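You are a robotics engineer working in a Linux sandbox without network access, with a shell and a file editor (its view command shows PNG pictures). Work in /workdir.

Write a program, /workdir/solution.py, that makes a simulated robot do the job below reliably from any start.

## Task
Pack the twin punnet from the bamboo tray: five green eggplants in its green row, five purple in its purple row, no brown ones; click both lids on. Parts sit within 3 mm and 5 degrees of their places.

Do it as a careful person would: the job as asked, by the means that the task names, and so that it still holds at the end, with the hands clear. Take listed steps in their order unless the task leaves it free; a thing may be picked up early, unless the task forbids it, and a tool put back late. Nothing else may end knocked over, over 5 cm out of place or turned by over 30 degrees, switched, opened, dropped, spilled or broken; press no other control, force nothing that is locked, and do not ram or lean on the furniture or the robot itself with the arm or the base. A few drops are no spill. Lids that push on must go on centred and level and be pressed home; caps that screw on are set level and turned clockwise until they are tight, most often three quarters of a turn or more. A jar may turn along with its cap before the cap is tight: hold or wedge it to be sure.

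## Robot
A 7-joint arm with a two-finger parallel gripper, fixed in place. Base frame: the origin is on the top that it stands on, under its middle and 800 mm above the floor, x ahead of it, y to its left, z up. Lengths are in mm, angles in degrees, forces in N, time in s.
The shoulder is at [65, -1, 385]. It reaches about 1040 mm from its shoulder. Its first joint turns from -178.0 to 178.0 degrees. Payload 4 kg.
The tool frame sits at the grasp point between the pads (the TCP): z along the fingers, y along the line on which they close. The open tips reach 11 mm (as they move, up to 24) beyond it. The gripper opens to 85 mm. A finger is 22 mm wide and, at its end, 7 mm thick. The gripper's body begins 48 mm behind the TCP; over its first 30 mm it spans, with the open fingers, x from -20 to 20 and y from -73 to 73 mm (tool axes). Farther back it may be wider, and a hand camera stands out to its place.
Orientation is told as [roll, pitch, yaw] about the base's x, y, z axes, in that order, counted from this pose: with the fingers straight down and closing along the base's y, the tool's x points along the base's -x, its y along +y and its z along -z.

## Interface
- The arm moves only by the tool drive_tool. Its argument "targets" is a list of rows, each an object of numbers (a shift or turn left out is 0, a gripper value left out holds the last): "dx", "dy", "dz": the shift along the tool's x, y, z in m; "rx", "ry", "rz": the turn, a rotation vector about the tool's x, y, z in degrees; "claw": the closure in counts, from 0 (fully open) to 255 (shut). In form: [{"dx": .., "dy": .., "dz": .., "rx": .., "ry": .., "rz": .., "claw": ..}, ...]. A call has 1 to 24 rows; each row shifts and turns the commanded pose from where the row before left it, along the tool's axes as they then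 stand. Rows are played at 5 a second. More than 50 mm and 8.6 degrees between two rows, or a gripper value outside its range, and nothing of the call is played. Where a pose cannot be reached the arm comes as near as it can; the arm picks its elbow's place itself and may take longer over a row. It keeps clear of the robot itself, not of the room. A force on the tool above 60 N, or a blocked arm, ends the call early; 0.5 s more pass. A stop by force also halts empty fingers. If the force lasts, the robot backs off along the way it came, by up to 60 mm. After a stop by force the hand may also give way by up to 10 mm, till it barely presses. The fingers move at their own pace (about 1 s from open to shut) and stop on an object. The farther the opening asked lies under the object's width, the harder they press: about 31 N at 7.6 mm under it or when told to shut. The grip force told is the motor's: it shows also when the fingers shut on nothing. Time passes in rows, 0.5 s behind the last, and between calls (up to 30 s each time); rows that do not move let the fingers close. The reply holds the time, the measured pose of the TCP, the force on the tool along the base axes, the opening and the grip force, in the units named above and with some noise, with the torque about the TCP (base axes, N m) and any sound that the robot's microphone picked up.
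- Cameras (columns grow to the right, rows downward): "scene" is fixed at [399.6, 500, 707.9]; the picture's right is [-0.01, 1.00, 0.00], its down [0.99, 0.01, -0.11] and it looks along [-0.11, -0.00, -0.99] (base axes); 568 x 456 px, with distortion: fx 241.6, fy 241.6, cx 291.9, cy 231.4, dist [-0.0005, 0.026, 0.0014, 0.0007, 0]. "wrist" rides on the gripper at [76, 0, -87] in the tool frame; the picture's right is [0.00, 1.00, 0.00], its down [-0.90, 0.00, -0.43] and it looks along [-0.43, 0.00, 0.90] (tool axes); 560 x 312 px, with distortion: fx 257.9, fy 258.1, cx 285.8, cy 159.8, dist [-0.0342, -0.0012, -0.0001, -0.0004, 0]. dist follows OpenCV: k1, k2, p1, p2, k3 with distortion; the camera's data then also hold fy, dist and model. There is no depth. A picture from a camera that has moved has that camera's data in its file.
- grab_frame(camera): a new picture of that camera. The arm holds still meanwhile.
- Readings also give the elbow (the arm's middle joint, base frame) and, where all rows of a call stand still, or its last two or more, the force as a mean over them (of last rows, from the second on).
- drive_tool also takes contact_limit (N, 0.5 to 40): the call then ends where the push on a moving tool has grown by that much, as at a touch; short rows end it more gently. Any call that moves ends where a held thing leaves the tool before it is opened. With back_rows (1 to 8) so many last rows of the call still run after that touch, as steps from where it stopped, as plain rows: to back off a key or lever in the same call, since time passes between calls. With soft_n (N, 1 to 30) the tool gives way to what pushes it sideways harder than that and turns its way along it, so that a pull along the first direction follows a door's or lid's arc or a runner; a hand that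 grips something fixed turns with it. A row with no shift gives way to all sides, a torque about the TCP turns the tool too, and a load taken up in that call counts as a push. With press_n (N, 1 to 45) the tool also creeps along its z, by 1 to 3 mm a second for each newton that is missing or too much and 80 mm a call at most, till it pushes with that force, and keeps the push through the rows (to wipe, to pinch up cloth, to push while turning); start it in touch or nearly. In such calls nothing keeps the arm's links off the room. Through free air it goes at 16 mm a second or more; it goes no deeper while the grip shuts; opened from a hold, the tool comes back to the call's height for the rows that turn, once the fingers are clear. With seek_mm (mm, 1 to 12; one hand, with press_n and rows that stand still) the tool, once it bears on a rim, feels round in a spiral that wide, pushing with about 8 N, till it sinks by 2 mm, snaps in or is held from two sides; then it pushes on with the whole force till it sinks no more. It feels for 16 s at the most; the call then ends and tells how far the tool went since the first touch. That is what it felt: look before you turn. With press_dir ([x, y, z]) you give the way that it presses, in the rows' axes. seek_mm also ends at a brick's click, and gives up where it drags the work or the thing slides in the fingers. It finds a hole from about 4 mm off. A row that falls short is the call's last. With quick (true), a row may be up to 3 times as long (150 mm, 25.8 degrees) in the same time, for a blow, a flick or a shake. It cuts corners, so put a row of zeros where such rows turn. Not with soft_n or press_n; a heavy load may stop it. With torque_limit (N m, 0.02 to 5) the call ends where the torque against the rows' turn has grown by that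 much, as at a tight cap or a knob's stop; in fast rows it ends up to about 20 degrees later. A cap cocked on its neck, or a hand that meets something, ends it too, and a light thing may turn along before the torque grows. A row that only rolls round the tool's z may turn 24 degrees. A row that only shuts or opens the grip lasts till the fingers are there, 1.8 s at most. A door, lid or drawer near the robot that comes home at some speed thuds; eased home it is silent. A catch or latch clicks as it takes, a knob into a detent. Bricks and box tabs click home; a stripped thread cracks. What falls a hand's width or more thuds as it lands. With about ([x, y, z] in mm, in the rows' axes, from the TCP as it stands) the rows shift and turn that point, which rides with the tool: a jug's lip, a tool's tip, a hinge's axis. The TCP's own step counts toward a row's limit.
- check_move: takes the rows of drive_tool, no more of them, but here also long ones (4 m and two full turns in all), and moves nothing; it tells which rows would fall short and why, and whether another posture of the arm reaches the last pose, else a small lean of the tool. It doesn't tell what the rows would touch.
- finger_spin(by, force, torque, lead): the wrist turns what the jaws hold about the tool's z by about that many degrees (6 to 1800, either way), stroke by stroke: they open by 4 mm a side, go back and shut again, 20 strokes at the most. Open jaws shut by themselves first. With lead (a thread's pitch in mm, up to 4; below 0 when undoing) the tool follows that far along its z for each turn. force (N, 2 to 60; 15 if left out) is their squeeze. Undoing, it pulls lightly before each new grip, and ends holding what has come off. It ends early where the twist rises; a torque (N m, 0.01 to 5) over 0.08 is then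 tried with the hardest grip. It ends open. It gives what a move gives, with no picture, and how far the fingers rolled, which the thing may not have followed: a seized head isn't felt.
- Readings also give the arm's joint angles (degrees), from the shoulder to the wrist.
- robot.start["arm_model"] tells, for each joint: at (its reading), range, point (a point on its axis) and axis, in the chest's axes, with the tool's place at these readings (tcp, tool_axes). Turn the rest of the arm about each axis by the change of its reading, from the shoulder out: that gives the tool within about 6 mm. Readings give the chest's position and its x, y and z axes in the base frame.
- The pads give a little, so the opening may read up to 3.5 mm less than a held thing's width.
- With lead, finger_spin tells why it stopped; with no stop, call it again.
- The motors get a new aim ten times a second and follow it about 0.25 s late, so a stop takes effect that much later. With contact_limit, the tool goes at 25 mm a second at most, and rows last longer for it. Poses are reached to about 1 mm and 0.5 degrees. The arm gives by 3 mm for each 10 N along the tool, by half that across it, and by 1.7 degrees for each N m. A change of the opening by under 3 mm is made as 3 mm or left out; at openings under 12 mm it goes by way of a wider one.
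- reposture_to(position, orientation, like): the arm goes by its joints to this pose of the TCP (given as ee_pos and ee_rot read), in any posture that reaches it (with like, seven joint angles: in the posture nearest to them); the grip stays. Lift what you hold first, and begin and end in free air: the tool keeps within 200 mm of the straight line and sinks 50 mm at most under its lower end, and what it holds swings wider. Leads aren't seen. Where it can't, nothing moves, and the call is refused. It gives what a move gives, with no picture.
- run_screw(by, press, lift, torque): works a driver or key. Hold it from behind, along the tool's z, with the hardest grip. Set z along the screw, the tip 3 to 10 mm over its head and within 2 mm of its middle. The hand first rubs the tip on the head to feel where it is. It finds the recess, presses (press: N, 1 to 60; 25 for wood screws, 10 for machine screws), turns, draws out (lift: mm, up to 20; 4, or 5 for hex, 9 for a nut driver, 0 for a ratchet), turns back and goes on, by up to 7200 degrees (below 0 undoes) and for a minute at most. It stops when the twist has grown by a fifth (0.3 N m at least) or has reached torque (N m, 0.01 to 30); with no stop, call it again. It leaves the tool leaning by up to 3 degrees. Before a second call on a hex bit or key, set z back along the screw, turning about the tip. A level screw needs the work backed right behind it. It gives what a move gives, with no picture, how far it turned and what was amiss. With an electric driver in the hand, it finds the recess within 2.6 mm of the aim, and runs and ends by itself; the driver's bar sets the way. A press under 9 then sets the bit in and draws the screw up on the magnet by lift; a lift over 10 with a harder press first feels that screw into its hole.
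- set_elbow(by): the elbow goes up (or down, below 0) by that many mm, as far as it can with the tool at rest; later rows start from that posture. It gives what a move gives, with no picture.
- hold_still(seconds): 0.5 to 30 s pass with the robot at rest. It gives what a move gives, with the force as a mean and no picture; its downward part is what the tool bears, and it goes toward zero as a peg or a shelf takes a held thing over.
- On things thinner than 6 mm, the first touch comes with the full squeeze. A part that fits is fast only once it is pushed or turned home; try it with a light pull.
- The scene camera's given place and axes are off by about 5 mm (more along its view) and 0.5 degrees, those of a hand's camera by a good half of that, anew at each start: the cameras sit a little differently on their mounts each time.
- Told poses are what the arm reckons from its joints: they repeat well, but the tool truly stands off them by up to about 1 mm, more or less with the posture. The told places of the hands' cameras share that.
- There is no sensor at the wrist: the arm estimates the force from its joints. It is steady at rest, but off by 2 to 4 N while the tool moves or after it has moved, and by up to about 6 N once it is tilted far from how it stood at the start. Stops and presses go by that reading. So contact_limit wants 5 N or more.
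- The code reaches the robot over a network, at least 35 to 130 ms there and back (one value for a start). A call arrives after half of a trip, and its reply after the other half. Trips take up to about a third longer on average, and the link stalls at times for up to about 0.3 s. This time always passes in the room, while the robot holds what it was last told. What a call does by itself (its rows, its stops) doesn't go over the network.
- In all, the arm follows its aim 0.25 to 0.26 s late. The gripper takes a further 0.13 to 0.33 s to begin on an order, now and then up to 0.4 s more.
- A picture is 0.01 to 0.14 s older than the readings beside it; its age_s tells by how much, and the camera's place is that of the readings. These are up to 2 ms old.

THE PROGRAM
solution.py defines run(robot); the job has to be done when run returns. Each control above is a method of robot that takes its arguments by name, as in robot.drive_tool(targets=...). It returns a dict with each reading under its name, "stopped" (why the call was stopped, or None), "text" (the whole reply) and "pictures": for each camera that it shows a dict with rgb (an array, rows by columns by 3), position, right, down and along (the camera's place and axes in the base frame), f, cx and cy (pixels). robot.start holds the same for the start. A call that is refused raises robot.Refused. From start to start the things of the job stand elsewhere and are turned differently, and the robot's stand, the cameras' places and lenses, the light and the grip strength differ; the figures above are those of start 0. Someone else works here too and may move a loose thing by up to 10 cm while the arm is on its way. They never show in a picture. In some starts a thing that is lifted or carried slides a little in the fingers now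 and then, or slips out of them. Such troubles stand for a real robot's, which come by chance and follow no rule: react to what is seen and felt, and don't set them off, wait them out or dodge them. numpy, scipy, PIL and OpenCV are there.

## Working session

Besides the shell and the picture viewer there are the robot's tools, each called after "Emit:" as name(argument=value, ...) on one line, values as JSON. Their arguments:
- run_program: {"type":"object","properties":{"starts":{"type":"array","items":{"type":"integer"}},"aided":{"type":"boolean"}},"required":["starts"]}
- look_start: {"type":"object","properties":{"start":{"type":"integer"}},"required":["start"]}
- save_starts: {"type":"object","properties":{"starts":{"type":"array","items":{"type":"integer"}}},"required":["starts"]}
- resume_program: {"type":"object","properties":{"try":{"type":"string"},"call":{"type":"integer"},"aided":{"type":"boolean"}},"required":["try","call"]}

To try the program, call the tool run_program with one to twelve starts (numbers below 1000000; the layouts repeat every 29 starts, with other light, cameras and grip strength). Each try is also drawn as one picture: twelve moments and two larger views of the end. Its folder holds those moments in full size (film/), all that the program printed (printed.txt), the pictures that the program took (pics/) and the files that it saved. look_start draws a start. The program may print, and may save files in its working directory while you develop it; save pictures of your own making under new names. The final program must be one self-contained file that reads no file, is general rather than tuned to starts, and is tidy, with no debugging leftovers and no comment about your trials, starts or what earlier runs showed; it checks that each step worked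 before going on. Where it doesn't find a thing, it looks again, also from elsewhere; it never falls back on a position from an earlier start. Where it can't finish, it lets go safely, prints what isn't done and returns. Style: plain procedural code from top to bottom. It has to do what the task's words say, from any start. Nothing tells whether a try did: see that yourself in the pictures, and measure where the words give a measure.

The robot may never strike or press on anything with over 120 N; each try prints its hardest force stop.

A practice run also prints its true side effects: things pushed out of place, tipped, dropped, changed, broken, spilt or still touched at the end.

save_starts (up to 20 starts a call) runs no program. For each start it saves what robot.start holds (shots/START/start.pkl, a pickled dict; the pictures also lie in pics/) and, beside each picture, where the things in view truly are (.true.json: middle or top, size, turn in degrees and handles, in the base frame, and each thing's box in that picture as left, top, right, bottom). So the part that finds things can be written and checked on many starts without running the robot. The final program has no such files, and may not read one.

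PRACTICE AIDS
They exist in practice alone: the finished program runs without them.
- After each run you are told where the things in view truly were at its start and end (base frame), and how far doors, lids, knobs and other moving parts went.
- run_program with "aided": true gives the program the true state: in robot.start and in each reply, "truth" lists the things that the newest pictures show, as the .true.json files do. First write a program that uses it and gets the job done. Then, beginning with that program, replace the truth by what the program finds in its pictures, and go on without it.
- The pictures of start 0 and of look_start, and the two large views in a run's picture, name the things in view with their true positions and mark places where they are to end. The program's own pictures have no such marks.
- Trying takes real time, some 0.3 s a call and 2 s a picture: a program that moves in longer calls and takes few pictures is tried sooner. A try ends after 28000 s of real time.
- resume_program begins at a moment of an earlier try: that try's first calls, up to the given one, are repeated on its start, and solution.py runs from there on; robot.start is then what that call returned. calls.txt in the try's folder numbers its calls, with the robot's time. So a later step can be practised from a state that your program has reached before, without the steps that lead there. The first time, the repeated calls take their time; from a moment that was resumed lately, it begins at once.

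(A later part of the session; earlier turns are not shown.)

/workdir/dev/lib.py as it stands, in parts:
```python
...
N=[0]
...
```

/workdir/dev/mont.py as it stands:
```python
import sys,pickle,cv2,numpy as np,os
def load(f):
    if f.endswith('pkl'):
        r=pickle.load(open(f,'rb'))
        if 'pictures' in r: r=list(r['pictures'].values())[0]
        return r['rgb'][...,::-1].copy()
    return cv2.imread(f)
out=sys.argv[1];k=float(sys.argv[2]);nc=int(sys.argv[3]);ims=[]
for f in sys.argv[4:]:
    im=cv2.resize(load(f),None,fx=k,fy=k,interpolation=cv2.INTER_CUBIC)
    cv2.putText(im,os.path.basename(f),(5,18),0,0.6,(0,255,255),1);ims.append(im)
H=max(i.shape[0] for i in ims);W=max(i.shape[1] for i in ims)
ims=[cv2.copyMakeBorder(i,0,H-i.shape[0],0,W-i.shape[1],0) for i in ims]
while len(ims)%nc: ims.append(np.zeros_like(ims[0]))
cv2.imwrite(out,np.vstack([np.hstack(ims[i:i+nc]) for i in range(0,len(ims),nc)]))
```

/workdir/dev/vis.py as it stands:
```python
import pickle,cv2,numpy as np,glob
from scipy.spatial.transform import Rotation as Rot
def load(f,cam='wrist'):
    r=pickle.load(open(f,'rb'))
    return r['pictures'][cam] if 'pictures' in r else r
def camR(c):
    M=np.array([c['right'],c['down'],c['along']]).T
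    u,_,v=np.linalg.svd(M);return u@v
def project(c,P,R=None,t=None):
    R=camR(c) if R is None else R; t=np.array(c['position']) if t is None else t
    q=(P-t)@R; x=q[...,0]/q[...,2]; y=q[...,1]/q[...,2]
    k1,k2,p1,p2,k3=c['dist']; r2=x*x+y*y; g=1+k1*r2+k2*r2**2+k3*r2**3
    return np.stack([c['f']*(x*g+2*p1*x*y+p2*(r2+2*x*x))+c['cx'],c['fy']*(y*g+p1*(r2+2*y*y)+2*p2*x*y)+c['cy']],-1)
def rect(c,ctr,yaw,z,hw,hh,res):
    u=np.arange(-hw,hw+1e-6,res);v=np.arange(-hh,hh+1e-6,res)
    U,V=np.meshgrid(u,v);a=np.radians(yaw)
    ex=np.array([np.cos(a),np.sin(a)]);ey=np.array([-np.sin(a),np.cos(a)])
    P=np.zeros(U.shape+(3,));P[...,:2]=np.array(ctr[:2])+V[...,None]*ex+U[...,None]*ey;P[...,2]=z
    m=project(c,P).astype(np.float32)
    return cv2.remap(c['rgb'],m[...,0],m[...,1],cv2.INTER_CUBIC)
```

Emit:
run_program(starts=[11,2], aided=true)

```text
start 11: the program ran to its end; ended at 70 s after 76 calls; force stops 0; side effects: none; picture: runs/005_start11/film.png
truly, at the start (base frame, mm): trimmed eggplant middle [531.0, 568.0, 24.0], turned 6.0 degrees; trimmed eggplant middle [488.0, 533.0, 24.0], turned 146.0 degrees; trimmed eggplant middle [446.0, 495.0, 24.0], turned -29.0 degrees; trimmed eggplant middle [527.0, 489.0, 24.0], turned 41.0 degrees; trimmed eggplant middle [483.0, 451.0, 24.0], turned 32.0 degrees; trimmed eggplant middle [612.0, 477.0, 24.0], turned -109.0 degrees; trimmed eggplant middle [566.0, 442.0, 24.0], turned -55.0 degrees; trimmed eggplant middle [519.0, 402.0, 24.0], turned 118.0 degrees; trimmed eggplant middle [600.0, 398.0, 24.0], turned -169.0 degrees; trimmed eggplant middle [557.0, 361.0, 24.0], turned -143.0 degrees; punnet lid middle [294.0, 244.0, 21.0], turned -137.0 degrees; punnet lid middle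 [245.0, 116.0, 21.0], turned -142.0 degrees; twin punnet middle [379.0, 332.0, 18.0], turned -135.0 degrees; bamboo tray middle [546.0, 463.0, 8.0], turned -140.0 degrees; spoiled eggplant middle [573.0, 524.0, 24.0], turned 139.0 degrees; spoiled eggplant middle [646.0, 433.0, 24.0], turned 168.0 degrees
truly, at the end (base frame, mm): trimmed eggplant middle [531.0, 568.0, 24.0], turned 6.0 degrees; trimmed eggplant middle [488.0, 533.0, 24.0], turned 146.0 degrees; trimmed eggplant middle [446.0, 495.0, 24.0], turned -29.0 degrees; trimmed eggplant middle [527.0, 489.0, 24.0], turned 41.0 degrees; trimmed eggplant middle [483.0, 451.0, 24.0], turned 32.0 degrees; trimmed eggplant middle [612.0, 477.0, 24.0], turned -109.0 degrees; trimmed eggplant middle [566.0, 442.0, 24.0], turned -55.0 degrees; trimmed eggplant middle [519.0, 402.0, 24.0], turned 118.0 degrees; trimmed eggplant middle [600.0, 398.0, 24.0], turned -169.0 degrees; trimmed eggplant middle [557.0, 361.0, 24.0], turned -143.0 degrees; punnet lid middle [294.0, 244.0, 21.0], turned -137.0 degrees; punnet lid middle [245.0, 116.0, 21.0], turned -142.0 degrees; bamboo tray middle [546.0, 463.0, 8.0], turned -140.0 degrees; spoiled eggplant middle [573.0, 524.0, 24.0], turned 139.0 degrees; spoiled eggplant middle [646.0, 433.0, 24.0], turned 168.0 degrees; twin punnet middle [379.0, 332.0, 18.0], turned -135.0 degrees

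go [425.6 378.6 228.9] err [ 0.   -0.2   0.54] [-0.  -0.2  0.3] t 41.3 F [-0.3, -0.5, -0.4] w 85.1 0.1 []
  still [425.4, 378.2, 229.0] [0.0, 0.2, -134.9] 42.1 [51.7, 38.8, 9.9, 85.2, -7.4, 56.5, 5.3]
go [353.7 357.3 165.7] err [-0.09  0.59 -0.58] [-0.2  0.1 -0. ] t 45.3 F [0.0, -2.0, 0.6] w 85.1 0.0 []
  still [353.8, 358.0, 165.4] [-0.2, -0.1, -45.2] 46.1 [41.6, 39.4, -13.6, 101.0, 13.1, 41.4, 72.8]
go [379. 332. 100.] err [-0.2  0.5 -0.2] [-0.  -0.1  0.3] t 47.3 F [-0.2, 0.1, -0.5] w 85.1 0.2 []
go [379. 332. 100.] err [ 0.6 -0.3 -0.2] [ 0.1  0.  -0.2] t 48.2 F [-1.6, 0.3, 0.9] w 85.1 0.1 []
go [379. 332. 100.] err [-1.  -0.4  0.2] [ 0.1  0.  -0.1] t 49.0 F [-0.8, -0.5, -0.3] w 85.1 0.1 []
  still [378.1, 331.7, 100.2] [0.1, 0.0, -45.1] 49.8 [38.3, 46.3, -11.7, 103.7, 16.2, 31.5, 74.5]
go [379. 332.  70.] err [-0.1  0.4  0.1] [-0.4  0.   0.4] t 50.7 F [-0.6, -0.3, 0.6] w 85.1 0.1 []
go [379. 332.  70.] err [ 0.5 -0.7  0.8] [ 0.1  0.  -0.2] t 51.5 F [-0.1, -0.3, 1.0] w 85.1 0.1 []
go [379. 332.  70.] err [-0.4  0.6 -0.7] [ 0.2  0.  -0.1] t 52.3 F [1.0, 0.4, 0.6] w 85.1 0.0 []
  still [378.6, 332.6, 69.2] [0.2, 0.0, -45.1] 53.2 [39.1, 50.0, -10.4, 103.8, 17.4, 27.6, 73.5]
go [529. 432.  90.] err [-0.3 -0.1  0.2] [ 0.  -0.2 -0.2] t 54.8 F [0.0, -0.7, -0.3] w 85.1 0.1 []
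go [529. 432.  90.] err [ 0.1 -0.6  0.1] [ 0.1 -0.1  0.3] t 55.6 F [-1.0, 0.6, -0.2] w 85.1 0.2 []
go [529. 432.  90.] err [-0.2  1.  -0.3] [-0.3  0.5 -0.2] t 56.5 F [1.4, -0.6, -0.9] w 85.1 0.2 []
  still [529.2, 432.8, 90.1] [-0.1, -0.3, -45.1] 57.3 [37.2, 64.5, -13.3, 59.5, 14.6, 57.6, 83.9]
go [529. 432.  80.] err [ 0.   0.1 -0.5] [-0.2  0.4 -0.1] t 58.2 F [0.0, 0.2, 1.2] w 85.1 0.0 []
go [529. 432.  80.] err [-0.1  0.1  0.5] [ 0.3 -0.2  0.4] t 59.0 F [0.2, -2.0, -1.5] w 85.1 0.1 []
go [529. 432.  80.] err [ 0.3  0.3 -0.4] [-0.2 -0.2 -0.2] t 59.8 F [0.4, -0.5, -0.2] w 85.1 0.0 []
  still [529.2, 432.2, 79.4] [-0.2, 0.2, -45.1] 60.7 [36.8, 65.4, -13.5, 59.5, 14.5, 56.8, 84.2]
  dx 0.2 [-0.    0.28  0.5 ] [-0.2, 0.2, -45.1]
  dx 0.2 [-0.    0.28  0.5 ] [-0.2, 0.2, -45.1]
  dx 0.2 [-0.    0.28  0.5 ] [-0.2, 0.2, -45.1]
  dx 0.5 [ 0.92 -0.07  0.3 ] [-0.2, 0.2, -45.1]
  dx 0.5 [0.78 0.07 0.2 ] [-0.2, 0.2, -45.1]
  dx 1 [ 1.91 -0.21  0.5 ] [-0.2, 0.1, -45.1]
  dx -0.2 [ 1.84 -0.14  0.4 ] [-0.2, 0.2, -45.1]
  dx -0.2 [ 1.84 -0.14  0.4 ] [-0.2, 0.2, -45.1]
  dx -0.5 [0.85 0.14 0.3 ] [-0.2, 0.2, -45.1]
  dx -0.5 [0.92 0.07 0.5 ] [-0.2, 0.2, -45.1]
  dx -1 [-0.    0.28  0.4 ] [-0.2, 0.2, -45.1]

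start 2: the program ran to its end; ended at 74 s after 76 calls; force stops 0; side effects: none; picture: runs/005_start2/film.png
truly, at the start (base frame, mm): trimmed eggplant middle [767.0, 55.0, 24.0], turned -39.0 degrees; trimmed eggplant middle [712.0, 61.0, 24.0], turned 101.0 degrees; trimmed eggplant middle [655.0, 64.0, 24.0], turned -74.0 degrees; trimmed eggplant middle [708.0, 2.0, 24.0], turned -5.0 degrees; trimmed eggplant middle [650.0, 7.0, 24.0], turned -13.0 degrees; trimmed eggplant middle [760.0, -66.0, 24.0], turned -154.0 degrees; trimmed eggplant middle [703.0, -58.0, 24.0], turned -101.0 degrees; trimmed eggplant middle [641.0, -54.0, 24.0], turned 73.0 degrees; trimmed eggplant middle [695.0, -114.0, 24.0], turned 146.0 degrees; trimmed eggplant middle [639.0, -109.0, 24.0], turned 172.0 degrees; punnet lid middle [372.0, -58.0, 21.0], turned 180.0 degrees; punnet lid middle [273.0, -47.0, 21.0], turned 174.0 degrees; twin punnet middle [503.0, -33.0, 18.0], turned 180.0 degrees; spoiled eggplant middle [753.0, -121.0, 24.0], turned 123.0 degrees; bamboo tray middle [703.0, -29.0, 8.0], turned 175.0 degrees; spoiled eggplant middle [766.0, -5.0, 24.0], turned 94.0 degrees
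truly, at the end (base frame, mm): trimmed eggplant middle [767.0, 55.0, 24.0], turned -39.0 degrees; trimmed eggplant middle [712.0, 61.0, 24.0], turned 101.0 degrees; trimmed eggplant middle [655.0, 64.0, 24.0], turned -74.0 degrees; trimmed eggplant middle [708.0, 2.0, 24.0], turned -5.0 degrees; trimmed eggplant middle [650.0, 7.0, 24.0], turned -13.0 degrees; trimmed eggplant middle [760.0, -66.0, 24.0], turned -154.0 degrees; trimmed eggplant middle [703.0, -58.0, 24.0], turned -101.0 degrees; trimmed eggplant middle [641.0, -54.0, 24.0], turned 73.0 degrees; trimmed eggplant middle [695.0, -114.0, 24.0], turned 146.0 degrees; trimmed eggplant middle [639.0, -109.0, 24.0], turned 172.0 degrees; punnet lid middle [372.0, -58.0, 21.0], turned 180.0 degrees; punnet lid middle [273.0, -47.0, 21.0], turned 174.0 degrees; bamboo tray middle [703.0, -29.0, 8.0], turned 175.0 degrees; spoiled eggplant middle [766.0, -5.0, 24.0], turned 94.0 degrees; twin punnet middle [503.0, -33.0, 18.0], turned 180.0 degrees; spoiled eggplant middle [753.0, -121.0, 24.0], turned 123.0 degrees
, 89.8] 44.5 [47.7, 52.2, 51.6, 104.4, -20.1, 43.1, -83.3]
go [568.9 -33.  228.9] err [0.6  0.9  0.34] [0.  0.2 0.4] t 47.5 F [-1.3, 0.1, -1.3] w 85.3 0.0 []
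  still [569.5, -32.2, 229.2] [0.0, -0.2, -179.8] 48.2 [3.6, 37.3, 11.9, 88.3, -8.7, 55.4, 11.2]
go [503.    2.8 165.7] err [-0.6  -0.4  -0.38] [-0.1  0.3 -0. ] t 51.2 F [-0.8, -0.3, -0.3] w 85.3 0.1 []
  still [503.1, 2.4, 165.7] [0.0, -0.3, -90.2] 52.0 [-8.2, 37.4, -12.7, 105.2, 12.8, 38.7, 77.9]
go [503. -33. 100.] err [ 0.1  1.1 -0.1] [-0.2 -0.1 -0.1] t 53.0 F [-1.1, -0.9, -0.4] w 85.3 0.1 []
go [503. -33. 100.] err [-0.4 -0.2 -0.3] [ 0.2 -0.4  0.4] t 53.7 F [-1.3, -0.9, -1.1] w 85.3 0.1 []
go [503. -33. 100.] err [ 0.4 -0.2  0.7] [ 0.1  0.3 -0.1] t 54.5 F [-1.9, -0.2, -0.5] w 85.3 0.0 []
  still [503.3, -33.2, 100.6] [0.1, -0.3, -90.1] 55.2 [-11.3, 45.0, -10.5, 106.9, 15.9, 29.3, 79.9]
go [503. -33.  70.] err [-0.2  0.2 -0.3] [-0.1 -0.1 -0.1] t 56.1 F [-0.6, -0.1, 0.3] w 85.3 0.0 []
go [503. -33.  70.] err [ 0.5 -0.5 -0.3] [-0.1 -0.1 -0.1] t 56.9 F [-1.3, -0.9, 1.1] w 85.3 0.1 []
go [503. -33.  70.] err [-0.6  0.6  0.1] [0.1 0.2 0.3] t 57.6 F [-1.5, -1.3, 0.4] w 85.3 0.0 []
  still [502.6, -32.5, 70.0] [0.1, -0.1, -89.7] 58.4 [-10.6, 48.7, -9.4, 107.2, 17.0, 25.3, 79.2]
go [653.  67.  90.] err [ 0.  -0.1  0. ] [-0.1  0.1 -0.2] t 60.0 F [-1.9, -0.4, -0.2] w 85.3 0.0 []
go [653.  67.  90.] err [ 0.2 -0.3  0.2] [-0.1  0.1  0.3] t 60.8 F [-1.8, 0.2, -1.5] w 85.3 0.1 []
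go [653.  67.  90.] err [-0.1 -0.3  0. ] [ 0.3 -0.2 -0.3] t 61.5 F [-2.2, -0.5, -0.9] w 85.3 0.1 []
  still [652.8, 67.0, 89.7] [0.3, 0.2, -90.3] 62.3 [1.0, 59.0, -10.5, 72.5, 11.6, 49.1, 75.7]
go [653.  67.  80.] err [ 0.5 -0.3  0.3] [0.  0.1 0.3] t 63.0 F [-1.8, -1.1, 0.5] w 85.3 0.1 []
go [653.  67.  80.] err [-0.6  0.5 -0.1] [-0.   0.1 -0.3] t 63.8 F [0.0, -1.6, 0.8] w 85.3 0.0 []
go [653.  67.  80.] err [ 0.2 -0.3  0.1] [0.  0.1 0.3] t 64.6 F [-0.6, -1.1, 0.2] w 85.3 0.1 []
  still [653.1, 66.8, 79.9] [0.0, -0.1, -89.8] 65.3 [1.2, 60.2, -10.3, 72.0, 12.0, 48.9, 75.9]
  dx 0.2 [-0.2  0.2  0. ] [0.0, -0.1, -89.8]
  dx 0.2 [-0.2  0.2  0. ] [0.0, -0.1, -89.8]
  dx 0.2 [1.2 0.1 0. ] [0.0, -0.1, -89.8]
  dx 0.5 [1.1 0.  0.2] [0.0, -0.1, -89.8]
  dx 0.5 [1.1 0.1 0.1] [0.0, -0.1, -89.8]
  dx 1 [2.8 0.4 0. ] [0.0, -0.1, -89.8]
  dx -0.2 [2.6 0.4 0.2] [0.0, -0.1, -89.8]
  dx -0.2 [2.6 0.4 0.1] [0.0, -0.1, -89.8]
  dx -0.5 [ 1.5  1.  -0.5] [0.1, -0.1, -89.8]
  dx -0.5 [1.6 0.5 0.3] [0.0, -0.1, -89.8]
  dx -1 [0.1 0.5 0.2] [0.0, -0.1, -89.8]
```

```bash
cd /workdir; head -30 runs/005_start11/printed.txt; cd runs/005_start11; python3 ../../dev/mont.py ../../dev/a.png 0.85 4 0*.pkl; cd ../005_start2;  python3 ../../dev/mont.py ../../dev/b.png 0.85 4 0*.pkl; cd ../../dev; python3 -c "
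import cv2,numpy as np
cv2.imwrite('a.png',np.vstack([cv2.imread('a.png'),cv2.imread('b.png')]))"
```

```text
clock: 2.9
ee_pos: [379.0, 331.4, 199.2]
ee_rot: [0.0, 0.2, -44.9]
ft_force: [-1.2, 0.6, 2.2]
ft_torque: [-0.16, -0.06, 0.15]
width: 85.1
grip_force: 0.0
joint angles: [43.9, 34.6, -2.9, 100.5, 2.1, 45.0, 87.4]
elbow: [236.1, 161.9, 731.1]
chest position: [0.1, -0.0, 384.9]
chest axes: [[1.0, 0.0, 0.0], [0.0, 1.0, 0.0], [0.0, 0.0, 1.0]]
go [341.5 369.5 201.8] err [0.18 0.32 1.02] [0.1 0.4 0.1] t 4.0 F [-0.7, -0.7, 1.8] w 85.1 0.0 []
  still [341.5, 369.9, 202.7] [0.1, -0.3, -44.9] 4.8 [50.8, 34.8, -2.9, 99.4, 2.7, 45.9, 80.0]
go [362.8 348.2 138.6] err [-0.31  0.11 -0.7 ] [-0.4 -0.2  0. ] t 6.0 F [0.0, 0.2, 0.5] w 85.1 0.1 []
  still [362.4, 348.0, 138.5] [-0.3, 0.1, -45.0] 6.8 [46.4, 41.3, -3.5, 102.5, 3.6, 36.6, 83.1]
go [375.  336.  102.5] err [0.43 0.37 0.01] [ 0.2 -0.3  0.1] t 7.8 F [-1.1, 0.1, 1.1] w 85.1 0.1 []
  still [375.4, 336.2, 102.6] [0.3, 0.2, -45.0] 8.6 [44.2, 45.3, -3.6, 103.9, 4.5, 30.7, 84.5]
go [400.2 310.8 157. ] err [-0.35  0.45 -0.17] [ 0.24  0.2  -0.09] t 10.3 F [0.0, -2.6, 0.5] w 85.1 0.1 []
  still [399.6, 311.2, 156.6] [0.1, 24.9, -45.2] 11.2 [10.4, 47.6, -26.2, 97.9, -7.1, 44.5, 110.4]
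go [379.  363.5 156.6] err [ 0.9  -0.1   0.15] [-0.2  0.3 -0.3] t 13.3 F [0.0, -0.5, -0.4] w 85.1 0.1 []
  still [379.5, 363.7, 156.7] [-0.2, -0.2, -90.1] 14.2 [52.8, 41.2, 6.6, 97.4, -6.5, 42.1, 46.9]
go [404.3 357.3 165.7] err [-0.71  0.09 -0.18] [-0.  -0.1  0.3] t 16.1 F [-1.5, -0.7, 1.9] w 85.1 0.1 []
  still [403.9, 357.4, 165.6] [0.1, 0.1, -134.6] 17.0 [58.3, 42.0, 19.5, 95.4, -18.2, 45.6, 14.8]
go [383.  336.  102.5] err [-0.03 -0.53  0.41] [ 0.1 -0.2 -0.1] t 18.1 F [-1.2, -1.4, 0.4] w 85.1 0.0 []
  still [382.6, 335.4, 102.8] [0.1, 0.1, -135.1] 19.0 [56.4, 46.0, 15.9, 103.3, -20.8, 33.4, 17.3]
go [357.3 310.3  87. ] err [-0.14 -0.44  0.31] [ 0.13  0.2  -0.27] t 20.9 F [-1.2, -0.6, -1.3] w 85.1 0.0 []
  still [357.9, 310.8, 86.4] [0.0, 24.8, -135.2] 21.7 [37.2, 46.3, -12.7, 134.1, -20.3, -26.3, 21.1]
go [408.3 361.3 102.5] err [-0.26 -0.26  1.14] [-0.03  0.1  -0.09] t 24.2 F [0.0, -1.3, 1.4] w 85.1 0.0 []
  still [407.7, 361.6, 103.0] [0.0, -19.9, -135.0] 25.1 [50.1, 60.2, 9.0, 69.7, -8.0, 70.7, 4.7]
go [410.5 332.  156.6] err [ 0.4  -1.1   0.15] [-0.1  0.  -0. ] t 27.2 F [0.4, -0.7, 0.6] w 85.1 0.0 []
```

View /workdir/dev/a.png

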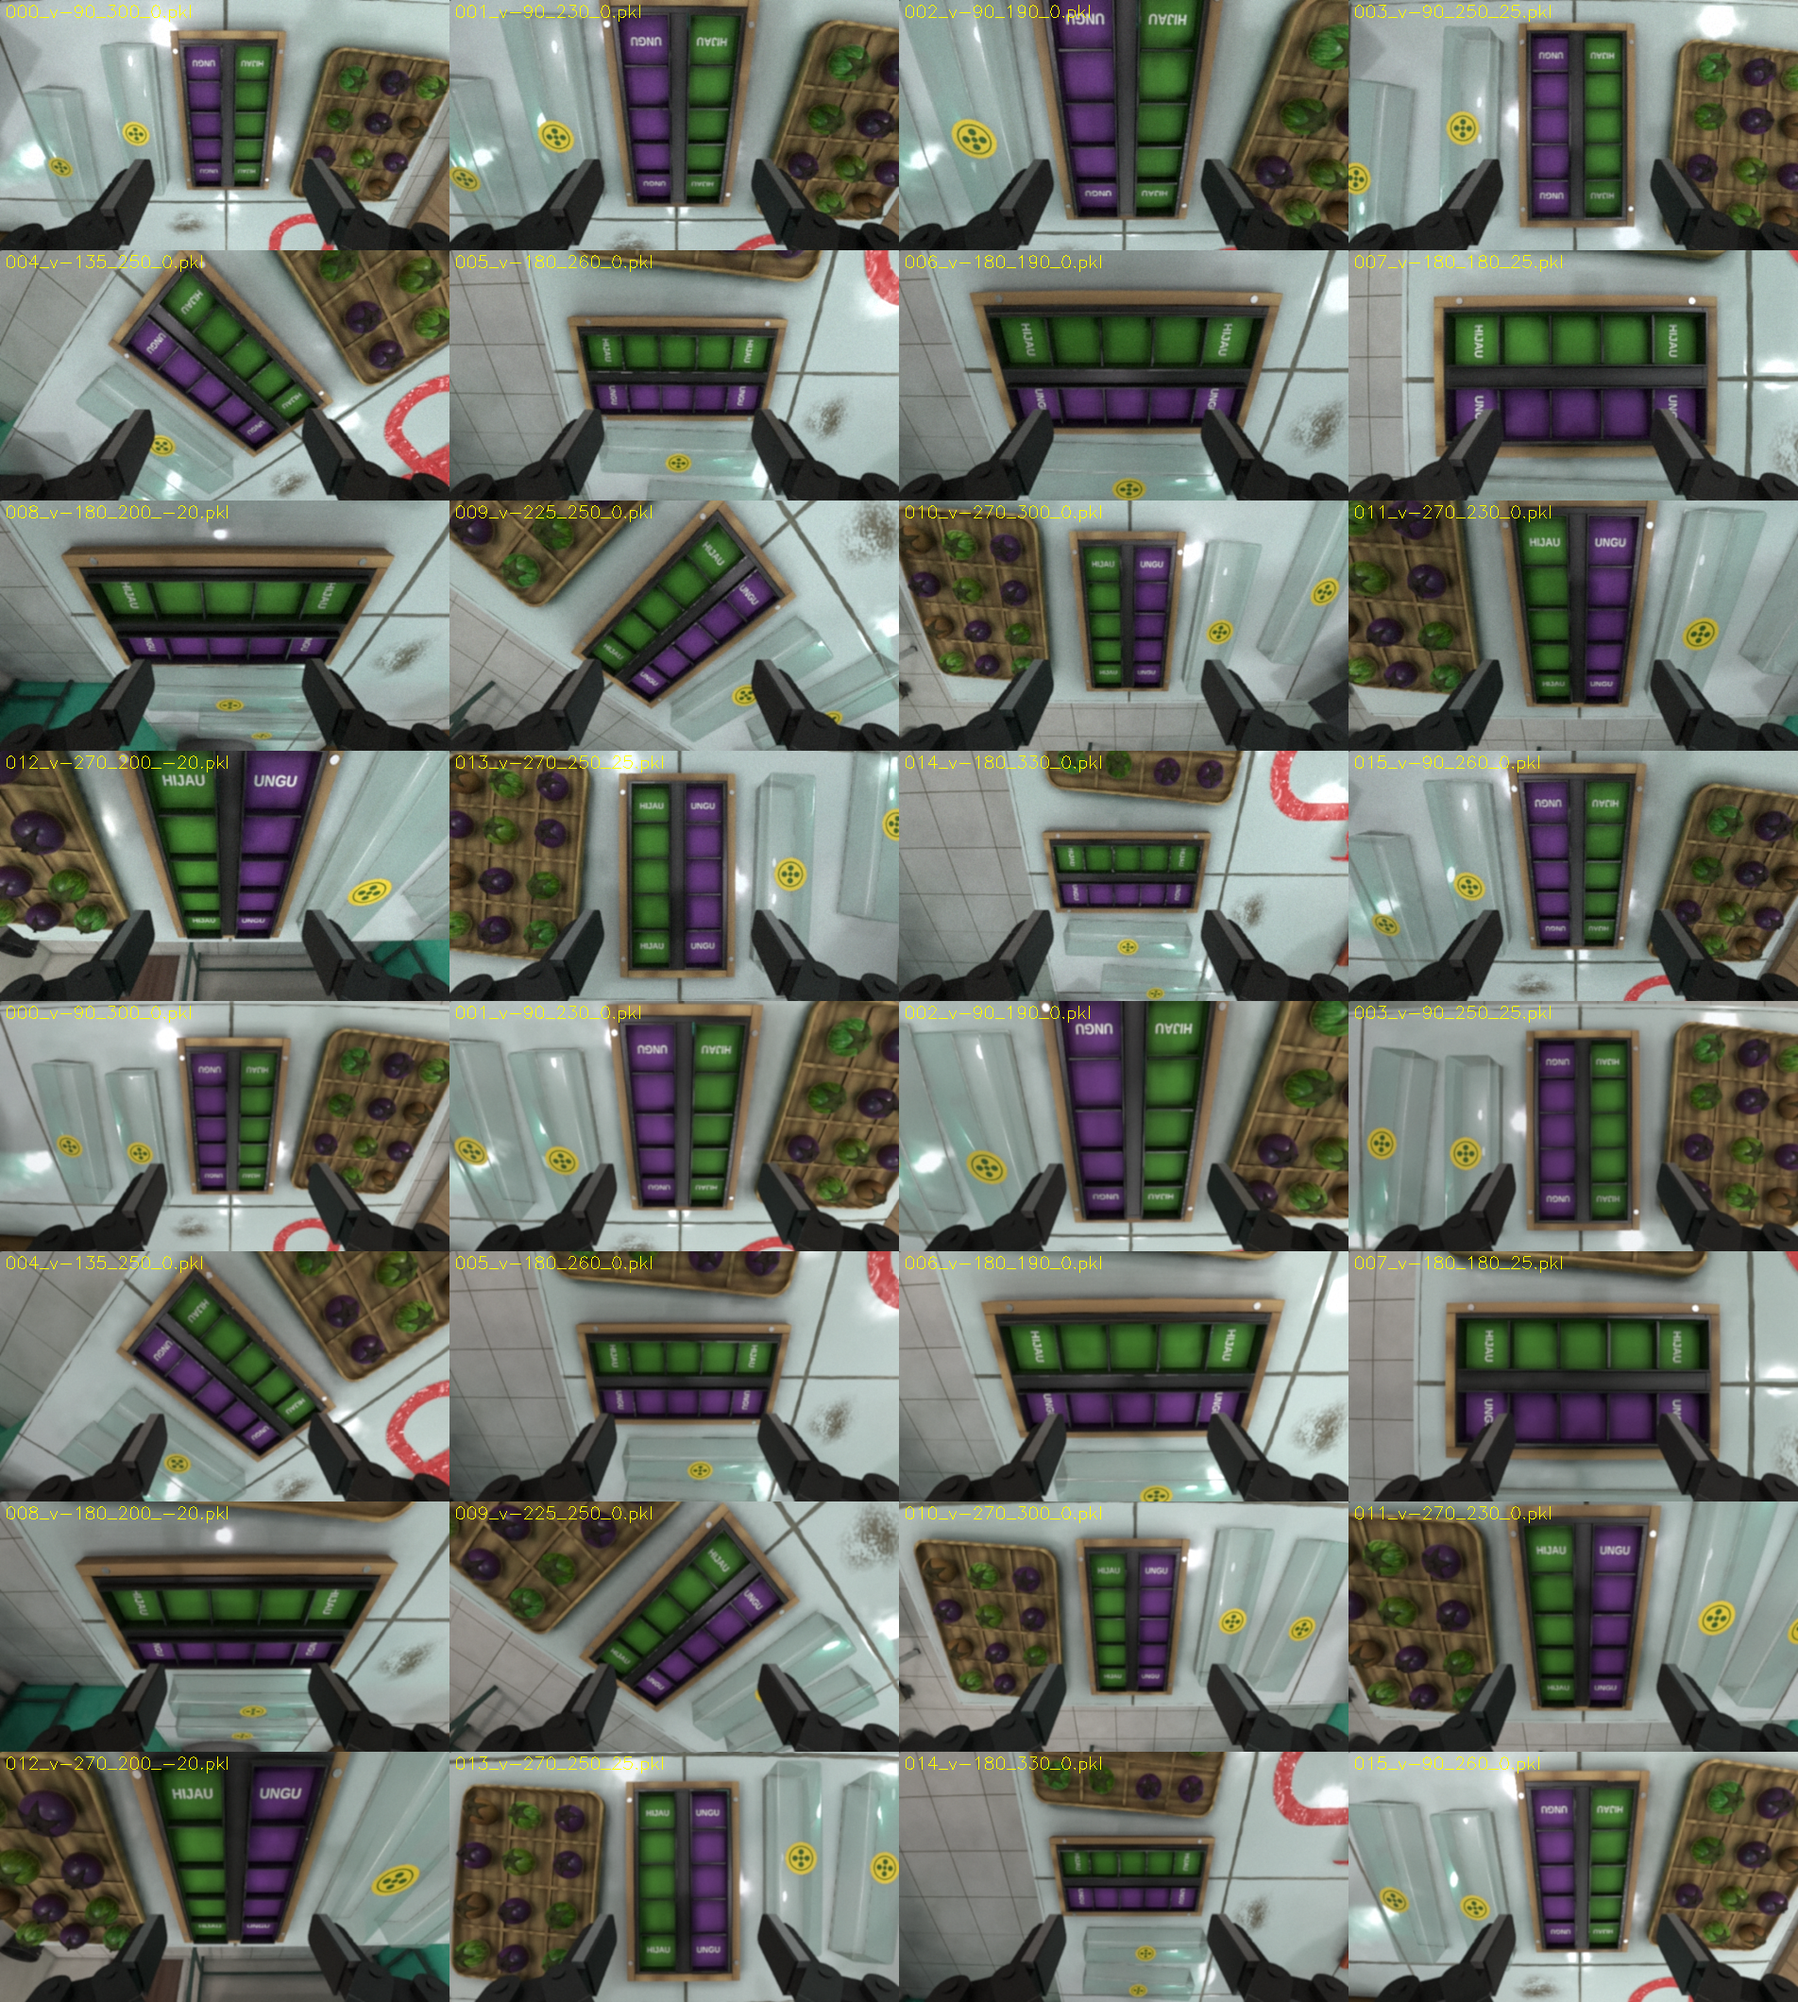

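```bash
cd /workdir/dev; cat > cal.py <<'E'
from vis import *
from scipy.optimize import least_squares
from scipy.ndimage import map_coordinates, gaussian_filter1d
import sys
def toolcam(r):
    c=r['pictures']['wrist'];p,R=r['ee']
    return R.T@(c['position']-p), R.T@camR(c)
FING=[np.array([(163,192),(196,192),(198,240),(165,312),(0,312),(0,285),(105,258)]),np.array([(375,192),(408,192),(465,258),(560,285),(560,312),(405,312),(372,240)])]
def fmask():
    m=np.zeros((312,560),np.uint8);cv2.fillPoly(m,FING,1);return cv2.dilate(m,np.ones((17,17),np.uint8))
FM=fmask()
def cam_of(c,h):
    R=camR(c);return R@Rot.from_rotvec(h[3:6],degrees=True).as_matrix(), c['position']+R@h[:3]
def world(q,P):
    a=np.radians(q[2]);M=np.array([[np.cos(a),-np.sin(a),0],[np.sin(a),np.cos(a),0],[0,0,1]])
    return P@M.T+[q[0],q[1],0]
def model(g):
    # g: ox,oy,ix,iy,z
    ox,oy,ix,iy,z=g[:5];P=[];N=[];K=[]
    for kind,(hx,hy,lx,ly) in enumerate([(ox,oy,64,118),(ix,iy,55,108)]):
        for s in (-1,1):
            for t in np.linspace(-ly,ly,40): P.append((s*hx,t,z));N.append((s,0,0));K.append(kind)
            for t in np.linspace(-lx,lx,22): P.append((t,s*hy,z));N.append((0,s,0));K.append(kind)
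    return np.array(P),np.array(N,float),np.array(K)
def measure(c,h,q,g,rng):
    R,t=cam_of(c,h);P,N,K=model(g)
    W=world(q,P);Nw=world(q,P+N)-W;T=np.cross(Nw,[0,0,1.])
    u=project(c,W,R,t);tn=project(c,W+T,R,t)-u;n=np.stack([tn[:,1],-tn[:,0]],1);n/=np.linalg.norm(n,axis=1)[:,None]
    n*=np.sign(((project(c,W+Nw,R,t)-u)*n).sum(1))[:,None]
    tn/=np.linalg.norm(tn,axis=1)[:,None]
    im=c['rgb'].astype(np.float32)
    s=np.arange(-rng-3,rng+3.01,.25)
    def prof(ch):
        v=0
        for a in (-1.5,0,1.5):
            X=u[:,None]+s[None,:,None]*n[:,None]+a*tn[:,None]
            v=v+map_coordinates(ch,[X[...,1],X[...,0]],order=1,mode='nearest')/3
        return gaussian_filter1d(v,3,axis=1,order=1)*4
    G=np.where(K[:,None]==0,prof(im[...,2]),prof(im[...,0]))[:,12:-12];s=s[12:-12]
    k=G.argmax(1);i=np.arange(len(k));kk=np.clip(k,1,len(s)-2)
    a,b,d=G[i,kk-1],G[i,kk],G[i,kk+1];off=s[kk]+.25*.5*(a-d)/np.minimum(a-2*b+d,-1e-6)
    v=t-W;side=(v*Nw).sum(1)/v[:,2]
    ok=(k==kk)&(b>8)&(u[:,0]>4)&(u[:,0]<555)&(u[:,1]>4)&(u[:,1]<307)
    ok&=FM[np.clip(u[:,1],0,311).astype(int),np.clip(u[:,0],0,559).astype(int)]==0
    ok&=np.where(K==0,side<-0.03,side>-0.25)
    return i[ok],(u+off[:,None]*n)[ok],n[ok]
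if __name__=='__main__':
  for run,q0 in (('005_start11',(379,332,45)),('005_start2',(503,-33,0))):
    Rs=[pickle.load(open(f,'rb')) for f in sorted(glob.glob(f'../runs/{run}/0*.pkl'))]
    C=[r['pictures']['wrist'] for r in Rs]
    print(toolcam(Rs[0])[0],toolcam(Rs[5])[0],toolcam(Rs[9])[0])
    x=np.r_[np.zeros(6),q0,69,123,60,114,18]
    for rng in (7,4,2,2):
        M=[measure(c,x[:6],x[6:9],x[9:],rng) for c in C]
        def res(x,per=False):
            W=world(x[6:9],model(x[9:])[0]);o=[]
            for c,(i,u,n) in zip(C,M):
                R,t=cam_of(c,x[:6]);o.append(((project(c,W[i],R,t)-u)*n).sum(1))
            return o if per else np.concatenate(o)
        x=least_squares(res,x,loss='cauchy',f_scale=.4).x
        r=res(x);print(x.round(2),len(r),np.median(abs(r)).round(3),r.std().round(3))
    print([round(float(np.median(abs(o))),2) for o in res(x,True)])
    np.save(run+'_cal.npy',x)
    for c,(i,u,n) in zip(C,M):
        R,t=cam_of(c,x[:6]);P=model(x[9:])[0]
        f=lambda d:((project(c,world(x[6:9]+d[:3],P[i]+[0,0,d[3]]),R,t)-u)*n).sum(1)
        d=least_squares(f,np.zeros(4),loss='cauchy',f_scale=.4).x;print('  ',d.round(2),np.median(abs(f(d))).round(2))
E
python3 cal.py
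```

```text
[ 76.62504986   0.70871099 -85.90127742] [ 76.87515125  -0.09180037 -86.16625032] [ 76.80162836  -0.7153341  -86.30137994]
[-3.9000e-01  1.6000e+00  4.9400e+00 -4.1000e-01  4.4000e-01  1.1000e-01
  3.7920e+02  3.3218e+02  4.4870e+01  6.9920e+01  1.2329e+02  6.0440e+01
  1.1447e+02  1.4230e+01] 1960 0.236 3.24
[-5.2000e-01  1.5400e+00  4.1900e+00 -4.5000e-01  4.8000e-01  1.0000e-02
  3.7918e+02  3.3220e+02  4.4980e+01  7.0120e+01  1.2367e+02  6.0560e+01
  1.1484e+02  1.4480e+01] 2082 0.203 0.443
[-4.8000e-01  1.5600e+00  4.1100e+00 -4.5000e-01  4.7000e-01  1.0000e-02
  3.7919e+02  3.3220e+02  4.4970e+01  7.0130e+01  1.2370e+02  6.0580e+01
  1.1487e+02  1.4500e+01] 2104 0.207 0.404
[-4.8000e-01  1.5600e+00  4.1100e+00 -4.4000e-01  4.7000e-01  1.0000e-02
  3.7919e+02  3.3220e+02  4.4970e+01  7.0130e+01  1.2370e+02  6.0580e+01
  1.1487e+02  1.4500e+01] 2104 0.207 0.404
[0.2, 0.15, 0.18, 0.26, 0.18, 0.16, 0.15, 0.26, 0.23, 0.14, 0.26, 0.22, 0.38, 0.22, 0.16, 0.26]
   [ 0.18 -0.06  0.    0.14] 0.23
   [ 0.09 -0.11 -0.04  0.04] 0.15
   [-0.37  0.19  0.03  0.17] 0.09
   [-0.03  0.21  0.08  0.1 ] 0.23
   [-0.1  -0.06  0.01 -0.12] 0.17
   [-0.12 -0.11 -0.01 -0.19] 0.12
   [ 0.1  -0.15  0.01 -0.03] 0.11
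   [-0.28  0.04 -0.03  0.51] 0.15
   [-0.22 -0.09 -0.06 -0.35] 0.14
   [ 0.06  0.02  0.02 -0.09] 0.15
   [ 0.26  0.06 -0.06 -0.01] 0.15
   [ 0.04 -0.15  0.02 -0.07] 0.18
   [-2.48  2.66 -0.06 -0.51] 0.11
   [-0.33  0.16  0.06  0.44] 0.16
   [-0.33 -0.03 -0.   -0.14] 0.11
   [-0.06  0.33 -0.07  0.17] 0.18
[ 75.4009369   -0.13680245 -85.6       ] [ 76.29796393   0.93331241 -85.90378122] [ 77.15310278   0.9294428  -85.96275279]
[-4.7700e+00 -2.1000e-01 -1.2000e+00  1.7000e-01 -3.0000e-02  2.8000e-01
  5.0248e+02 -3.3730e+01 -1.0000e-01  6.9950e+01  1.2354e+02  6.0450e+01
  1.1443e+02  1.5090e+01] 1960 0.217 2.042
[-4.9400e+00 -1.0000e-02 -1.7000e+00  2.1000e-01  0.0000e+00  1.2000e-01
  5.0247e+02 -3.3780e+01  6.0000e-02  7.0150e+01  1.2377e+02  6.0540e+01
  1.1466e+02  1.5030e+01] 1996 0.193 0.48
[-4.9100e+00  0.0000e+00 -1.7700e+00  2.1000e-01 -0.0000e+00  1.2000e-01
  5.0247e+02 -3.3780e+01  5.0000e-02  7.0160e+01  1.2380e+02  6.0570e+01
  1.1469e+02  1.5060e+01] 2023 0.191 0.398
[-4.9100e+00  0.0000e+00 -1.7700e+00  2.1000e-01 -0.0000e+00  1.2000e-01
  5.0247e+02 -3.3780e+01  5.0000e-02  7.0160e+01  1.2380e+02  6.0570e+01
  1.1469e+02  1.5060e+01] 2023 0.192 0.398
[0.2, 0.17, 0.13, 0.22, 0.1, 0.21, 0.26, 0.18, 0.2, 0.22, 0.14, 0.19, 0.19, 0.25, 0.24, 0.19]
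   [ 0.01 -0.53 -0.06 -0.16] 0.2
   [-0.04  0.11 -0.06  0.08] 0.13
   [-0.03  0.26  0.05  0.21] 0.14
   [-0.09 -0.09  0.02  0.32] 0.2
   [-0.09  0.07 -0.   -0.12] 0.11
   [-0.29 -0.28  0.1  -0.52] 0.12
   [ 0.13 -0.08  0.04 -0.22] 0.12
   [ 0.09 -0.01  0.08  0.06] 0.15
   [-0.18 -0.04 -0.01 -0.15] 0.13
   [-0.25 -0.27  0.01 -0.4 ] 0.14
   [ 0.06  0.08 -0.04  0.13] 0.13
   [-0.06 -0.    0.03  0.16] 0.19
   [ 0.07  3.72 -0.02 -0.25] 0.1
   [-0.06  0.48  0.03 -0.01] 0.24
   [-0.16  0.16  0.08 -0.89] 0.18
   [ 0.05 -0.09 -0.09  0.15] 0.17
```

```bash
cd /workdir/dev; python3 -c "
from cal import *
np.set_printoptions(suppress=True,precision=2)
for run in ('005_start11','005_start2'):
  for f in sorted(glob.glob(f'../runs/{run}/0*.pkl')):
    r=pickle.load(open(f,'rb'));t,R=toolcam(r)
    N=np.array([[0,1,0],[-.9026,0,-.4305],[-.4305,0,.9026]]).T
    print(f[-18:],t,r['ee'][1]@(t-[76.2,0,-86]),Rot.from_matrix(R@N.T).as_rotvec(degrees=True))
"
```

```text
000_v-90_300_0.pkl [ 76.63   0.71 -85.9 ] [ 0.2  0.8 -0.1] [ 0.07 -0.01 -0.  ]
001_v-90_230_0.pkl [ 76.09   0.68 -86.37] [0.56 0.41 0.37] [ 0.04  0.01 -0.03]
002_v-90_190_0.pkl [ 76.46   0.52 -86.23] [0.19 0.55 0.24] [ 0.1  -0.02 -0.04]
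03_v-90_250_25.pkl [ 75.99   0.6  -85.78] [ 0.49  0.36 -0.29] [ 0.09 -0.08 -0.03]
04_v-135_250_0.pkl [ 76.8    0.36 -86.07] [0.37 0.6  0.07] [ 0.01 -0.07 -0.  ]
05_v-180_260_0.pkl [ 76.88  -0.09 -86.17] [0.41 0.55 0.17] [-0.   -0.02 -0.03]
06_v-180_190_0.pkl [ 77.01  -0.05 -86.37] [0.54 0.61 0.37] [-0.03 -0.   -0.03]
7_v-180_180_25.pkl [ 76.67  -0.19 -86.19] [0.11 0.38 0.37] [-0.1  -0.02  0.03]
_v-180_200_-20.pkl [ 77.19   0.21 -86.54] [0.94 0.64 0.17] [-0.05 -0.05  0.04]
09_v-225_250_0.pkl [ 76.8   -0.72 -86.3 ] [0.6  0.72 0.3 ] [-0.02  0.01 -0.03]
10_v-270_300_0.pkl [ 76.23  -0.69 -86.57] [0.51 0.46 0.57] [-0.01  0.02 -0.01]
11_v-270_230_0.pkl [ 76.43  -0.51 -86.33] [0.52 0.19 0.33] [-0.04  0.1   0.03]
_v-270_200_-20.pkl [ 76.36  -0.67 -86.13] [0.61 0.34 0.07] [-0.05  0.08  0.05]
3_v-270_250_25.pkl [ 75.92  -0.4  -86.38] [-0.01  0.58  0.23] [ 0.    0.1  -0.06]
14_v-180_330_0.pkl [ 76.95  -0.01 -86.23] [0.52 0.54 0.23] [-0.03 -0.04 -0.04]
015_v-90_260_0.pkl [ 76.29   0.78 -86.24] [0.49 0.61 0.23] [ 0.08  0.01 -0.04]
000_v-90_300_0.pkl [ 75.4   -0.14 -85.6 ] [-0.13 -0.8  -0.4 ] [ 0.09 -0.04 -0.07]
001_v-90_230_0.pkl [ 75.7   -0.24 -86.  ] [-0.23 -0.5   0.  ] [ 0.09 -0.07 -0.07]
002_v-90_190_0.pkl [ 75.4   -0.49 -85.9 ] [-0.5 -0.8 -0.1] [ 0.09 -0.04 -0.07]
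03_v-90_250_25.pkl [ 75.08  -0.31 -86.47] [-0.31 -1.22 -0.04] [-0.    0.03  0.03]
04_v-135_250_0.pkl [ 75.26   0.86 -86.2 ] [-0.05 -1.27  0.2 ] [ 0.05 -0.03  0.  ]
05_v-180_260_0.pkl [ 76.3    0.93 -85.9 ] [ 0.1  -0.93 -0.1 ] [-0.03 -0.08 -0.09]
06_v-180_190_0.pkl [ 76.16   0.85 -86.  ] [-0.05 -0.85  0.  ] [-0.06 -0.04 -0.04]
7_v-180_180_25.pkl [ 75.64   0.87 -86.31] [-0.63 -0.88  0.04] [ 0.01 -0.03 -0.03]
_v-180_200_-20.pkl [ 76.4    1.17 -86.02] [ 0.18 -1.17 -0.05] [ 0.01 -0.07 -0.03]
09_v-225_250_0.pkl [ 77.15   0.93 -85.96] [ 0.02 -1.33 -0.03] [-0.06 -0.05 -0.02]
10_v-270_300_0.pkl [ 77.35   0.42 -86.21] [-0.42 -1.15  0.2 ] [-0.04  0.07  0.01]
11_v-270_230_0.pkl [ 77.1    0.33 -86.4 ] [-0.33 -0.9   0.4 ] [-0.06  0.07 -0.02]
_v-270_200_-20.pkl [ 77.16   0.29 -86.53] [-0.3  -1.08  0.17] [-0.05  0.07 -0.03]
3_v-270_250_25.pkl [ 76.65   0.28 -86.03] [-0.29 -0.39  0.21] [-0.06  0.07 -0.05]
14_v-180_330_0.pkl [ 76.2    0.87 -86.07] [ 0.   -0.87  0.07] [-0.02  0.02 -0.02]
015_v-90_260_0.pkl [ 75.45   0.04 -86.2 ] [ 0.03 -0.75  0.2 ] [ 0.05 -0.01 -0.04]
```

```bash
cd /workdir/dev; cat > cal2.py <<'E'
from cal import *
np.set_printoptions(suppress=True,precision=2,linewidth=150)
Nn=Rot.from_matrix(np.array([[0,1,0],[-.9026,0,-.4305],[-.4305,0,.9026]]).T).as_matrix()
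for run,q0 in (('005_start11',(379,332,45)),('005_start2',(503,-33,0))):
  for mode in (0,1):
    Rs=[pickle.load(open(f,'rb')) for f in sorted(glob.glob(f'../runs/{run}/0*.pkl'))]
    C=[r['pictures']['wrist'] for r in Rs]
    if mode:
      for r,c in zip(Rs,C):
        p,R=r['ee'];c['position']=p+R@[76.2,0,-86.2];c['right'],c['down'],c['along']=(R@Nn).T
    x=np.r_[np.load(run+'_cal.npy'),0,0,0,0]
    def cc(c,x):
        c=dict(c);c['f']+=x[14];c['fy']+=x[14];c['cx']+=x[15];c['cy']+=x[16];c['dist']=c['dist']+[x[17],0,0,0,0];return c
    for rng,free in ((3,0),(2,0),(2,1)):
        M=[measure(c,x[:6],x[6:9],x[9:],rng) for c in C]
        def res(x,per=False):
            W=world(x[6:9],model(x[9:])[0]);o=[]
            for c,(i,u,n) in zip(C,M):
                R,t=cam_of(c,x[:6]);o.append(((project(cc(c,x),W[i],R,t)-u)*n).sum(1))
            return o if per else np.concatenate(o+[x[14:]*(0 if free else 1000)])
        x=least_squares(res,x,loss='soft_l1',f_scale=.4).x
        r=res(x);print(mode,x.round(2),len(r),np.median(abs(r)).round(3),r.std().round(3))
E
python3 cal2.py
```

```text
0 [ -0.42   1.53   4.04  -0.45   0.45   0.03 379.16 332.23  44.96  70.19 123.83  60.64 114.91  14.43   0.    -0.    -0.     0.  ] 2110 0.219 0.418
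0 [ -0.42   1.55   3.99  -0.44   0.45   0.02 379.16 332.23  44.96  70.2  123.85  60.64 114.93  14.44   0.    -0.    -0.     0.  ] 2107 0.219 0.398
0 [ -0.41   1.58   3.64  -0.36   0.42   0.04 379.15 332.24  44.95  70.36 124.08  60.78 115.17  14.49  -0.35  -0.12  -0.41   0.  ] 2107 0.216 0.398
1 [ -0.4    1.43   2.74  -0.48   0.43   0.05 378.73 332.09  44.91  70.42 124.25  60.81 115.24  14.99   0.    -0.    -0.    -0.  ] 2103 0.216 0.451
1 [ -0.38   1.47   2.75  -0.48   0.43   0.04 378.73 332.09  44.92  70.4  124.23  60.8  115.22  15.02   0.    -0.    -0.    -0.  ] 2110 0.215 0.434
1 [ -0.37   1.42   2.73  -0.37   0.36   0.07 378.71 332.1   44.88  70.42 124.25  60.81 115.28  15.05  -0.01  -0.32  -0.6   -0.  ] 2110 0.213 0.433
0 [ -4.87  -0.    -1.76   0.21  -0.02   0.13 502.47 -33.77   0.05  70.17 123.81  60.59 114.67  15.06  -0.    -0.    -0.    -0.  ] 2023 0.198 0.412
0 [ -4.87   0.01  -1.75   0.21  -0.02   0.13 502.47 -33.76   0.05  70.17 123.8   60.59 114.66  15.07  -0.    -0.    -0.    -0.  ] 2026 0.198 0.393
0 [ -4.87   0.07  -1.52   0.41  -0.14   0.17 502.47 -33.73   0.    70.55 124.54  60.91 115.31  15.27  -1.72  -0.57  -0.9   -0.  ] 2026 0.192 0.392
1 [ -5.17   0.22  -2.41   0.24   0.07   0.11 502.96 -32.71   0.06  70.17 123.81  60.54 114.64  15.83  -0.    -0.     0.     0.  ] 2028 0.242 0.455
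1 [ -5.15   0.24  -2.47   0.24   0.06   0.12 502.97 -32.72   0.04  70.15 123.75  60.57 114.67  15.93  -0.    -0.     0.     0.  ] 2028 0.237 0.416
1 [ -5.12   0.4   -2.44   0.39  -0.16   0.22 502.97 -32.66  -0.07  70.61 124.59  60.96 115.41  16.14  -1.93  -1.    -0.53  -0.  ] 2027 0.222 0.412
```

```bash
cd /workdir/dev; cat > geo.py <<'E'
from cal import *
run='005_start2'
x=np.load(run+'_cal.npy')
C=[pickle.load(open(f,'rb'))['pictures']['wrist'] for f in sorted(glob.glob(f'../runs/{run}/0*.pkl'))]
def samp(c,P):
    R,t=cam_of(c,x[:6]);m=project(c,world(x[6:9],P),R,t).astype(np.float32)
    return cv2.remap((255*(c['rgb']/255.)**.6).astype(np.float32),m[...,0],m[...,1],cv2.INTER_CUBIC),t
# cross-section carving: draw rays of edges for each view in the x-z plane (y=10..15) and y-z plane
k=12
def section(axis,views,lo,hi,fixed):
    a=np.arange(lo,hi,1/k);z=np.arange(32,-1,-1/k);A,Z=np.meshgrid(a,z);acc=np.zeros(A.shape)
    for i in views:
        s=0
        for f in fixed:
            P=np.stack([A,A*0+f,Z] if axis==0 else [A*0+f,A,Z],-1)
            s=s+samp(C[i],P)[0]/len(fixed)
        g=np.linalg.norm(cv2.Sobel(cv2.GaussianBlur(s,(0,0),1.5),-1,1,0),axis=2)
        ridge=(g>=np.roll(g,1,1))&(g>=np.roll(g,-1,1))&(g>6)
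        acc+=ridge*np.minimum(g/20,1)
    im=np.clip(acc*110,0,255).astype(np.uint8);im=cv2.cvtColor(im,cv2.COLOR_GRAY2BGR)
    for v in range(int(np.ceil(lo/5))*5,hi,5): cv2.putText(im,str(v),(int((v-lo)*k)-8,12),0,.35,(0,255,255));im[14:22,int((v-lo)*k)]=(0,255,255)
    for v in range(0,32,5): cv2.putText(im,str(v),(0,int((32-v)*k)),0,.35,(0,255,255));im[int((32-v)*k),::10]=(0,255,255)
    return im
o=[section(0,[0,1,2,3,5,6,7,8,10,11,13,4,9],-75,75,np.arange(-14,15,2)),
section(1,[0,1,3,5,6,7,8,10,11,13,4,9],-130,20,np.arange(22,46,2)),
section(1,[0,1,3,5,6,7,8,10,11,13,4,9],-20,130,np.arange(22,46,2))]
cv2.imwrite('a.png',np.vstack(o))
E
python3 geo.py
```

```text
(no output)
```

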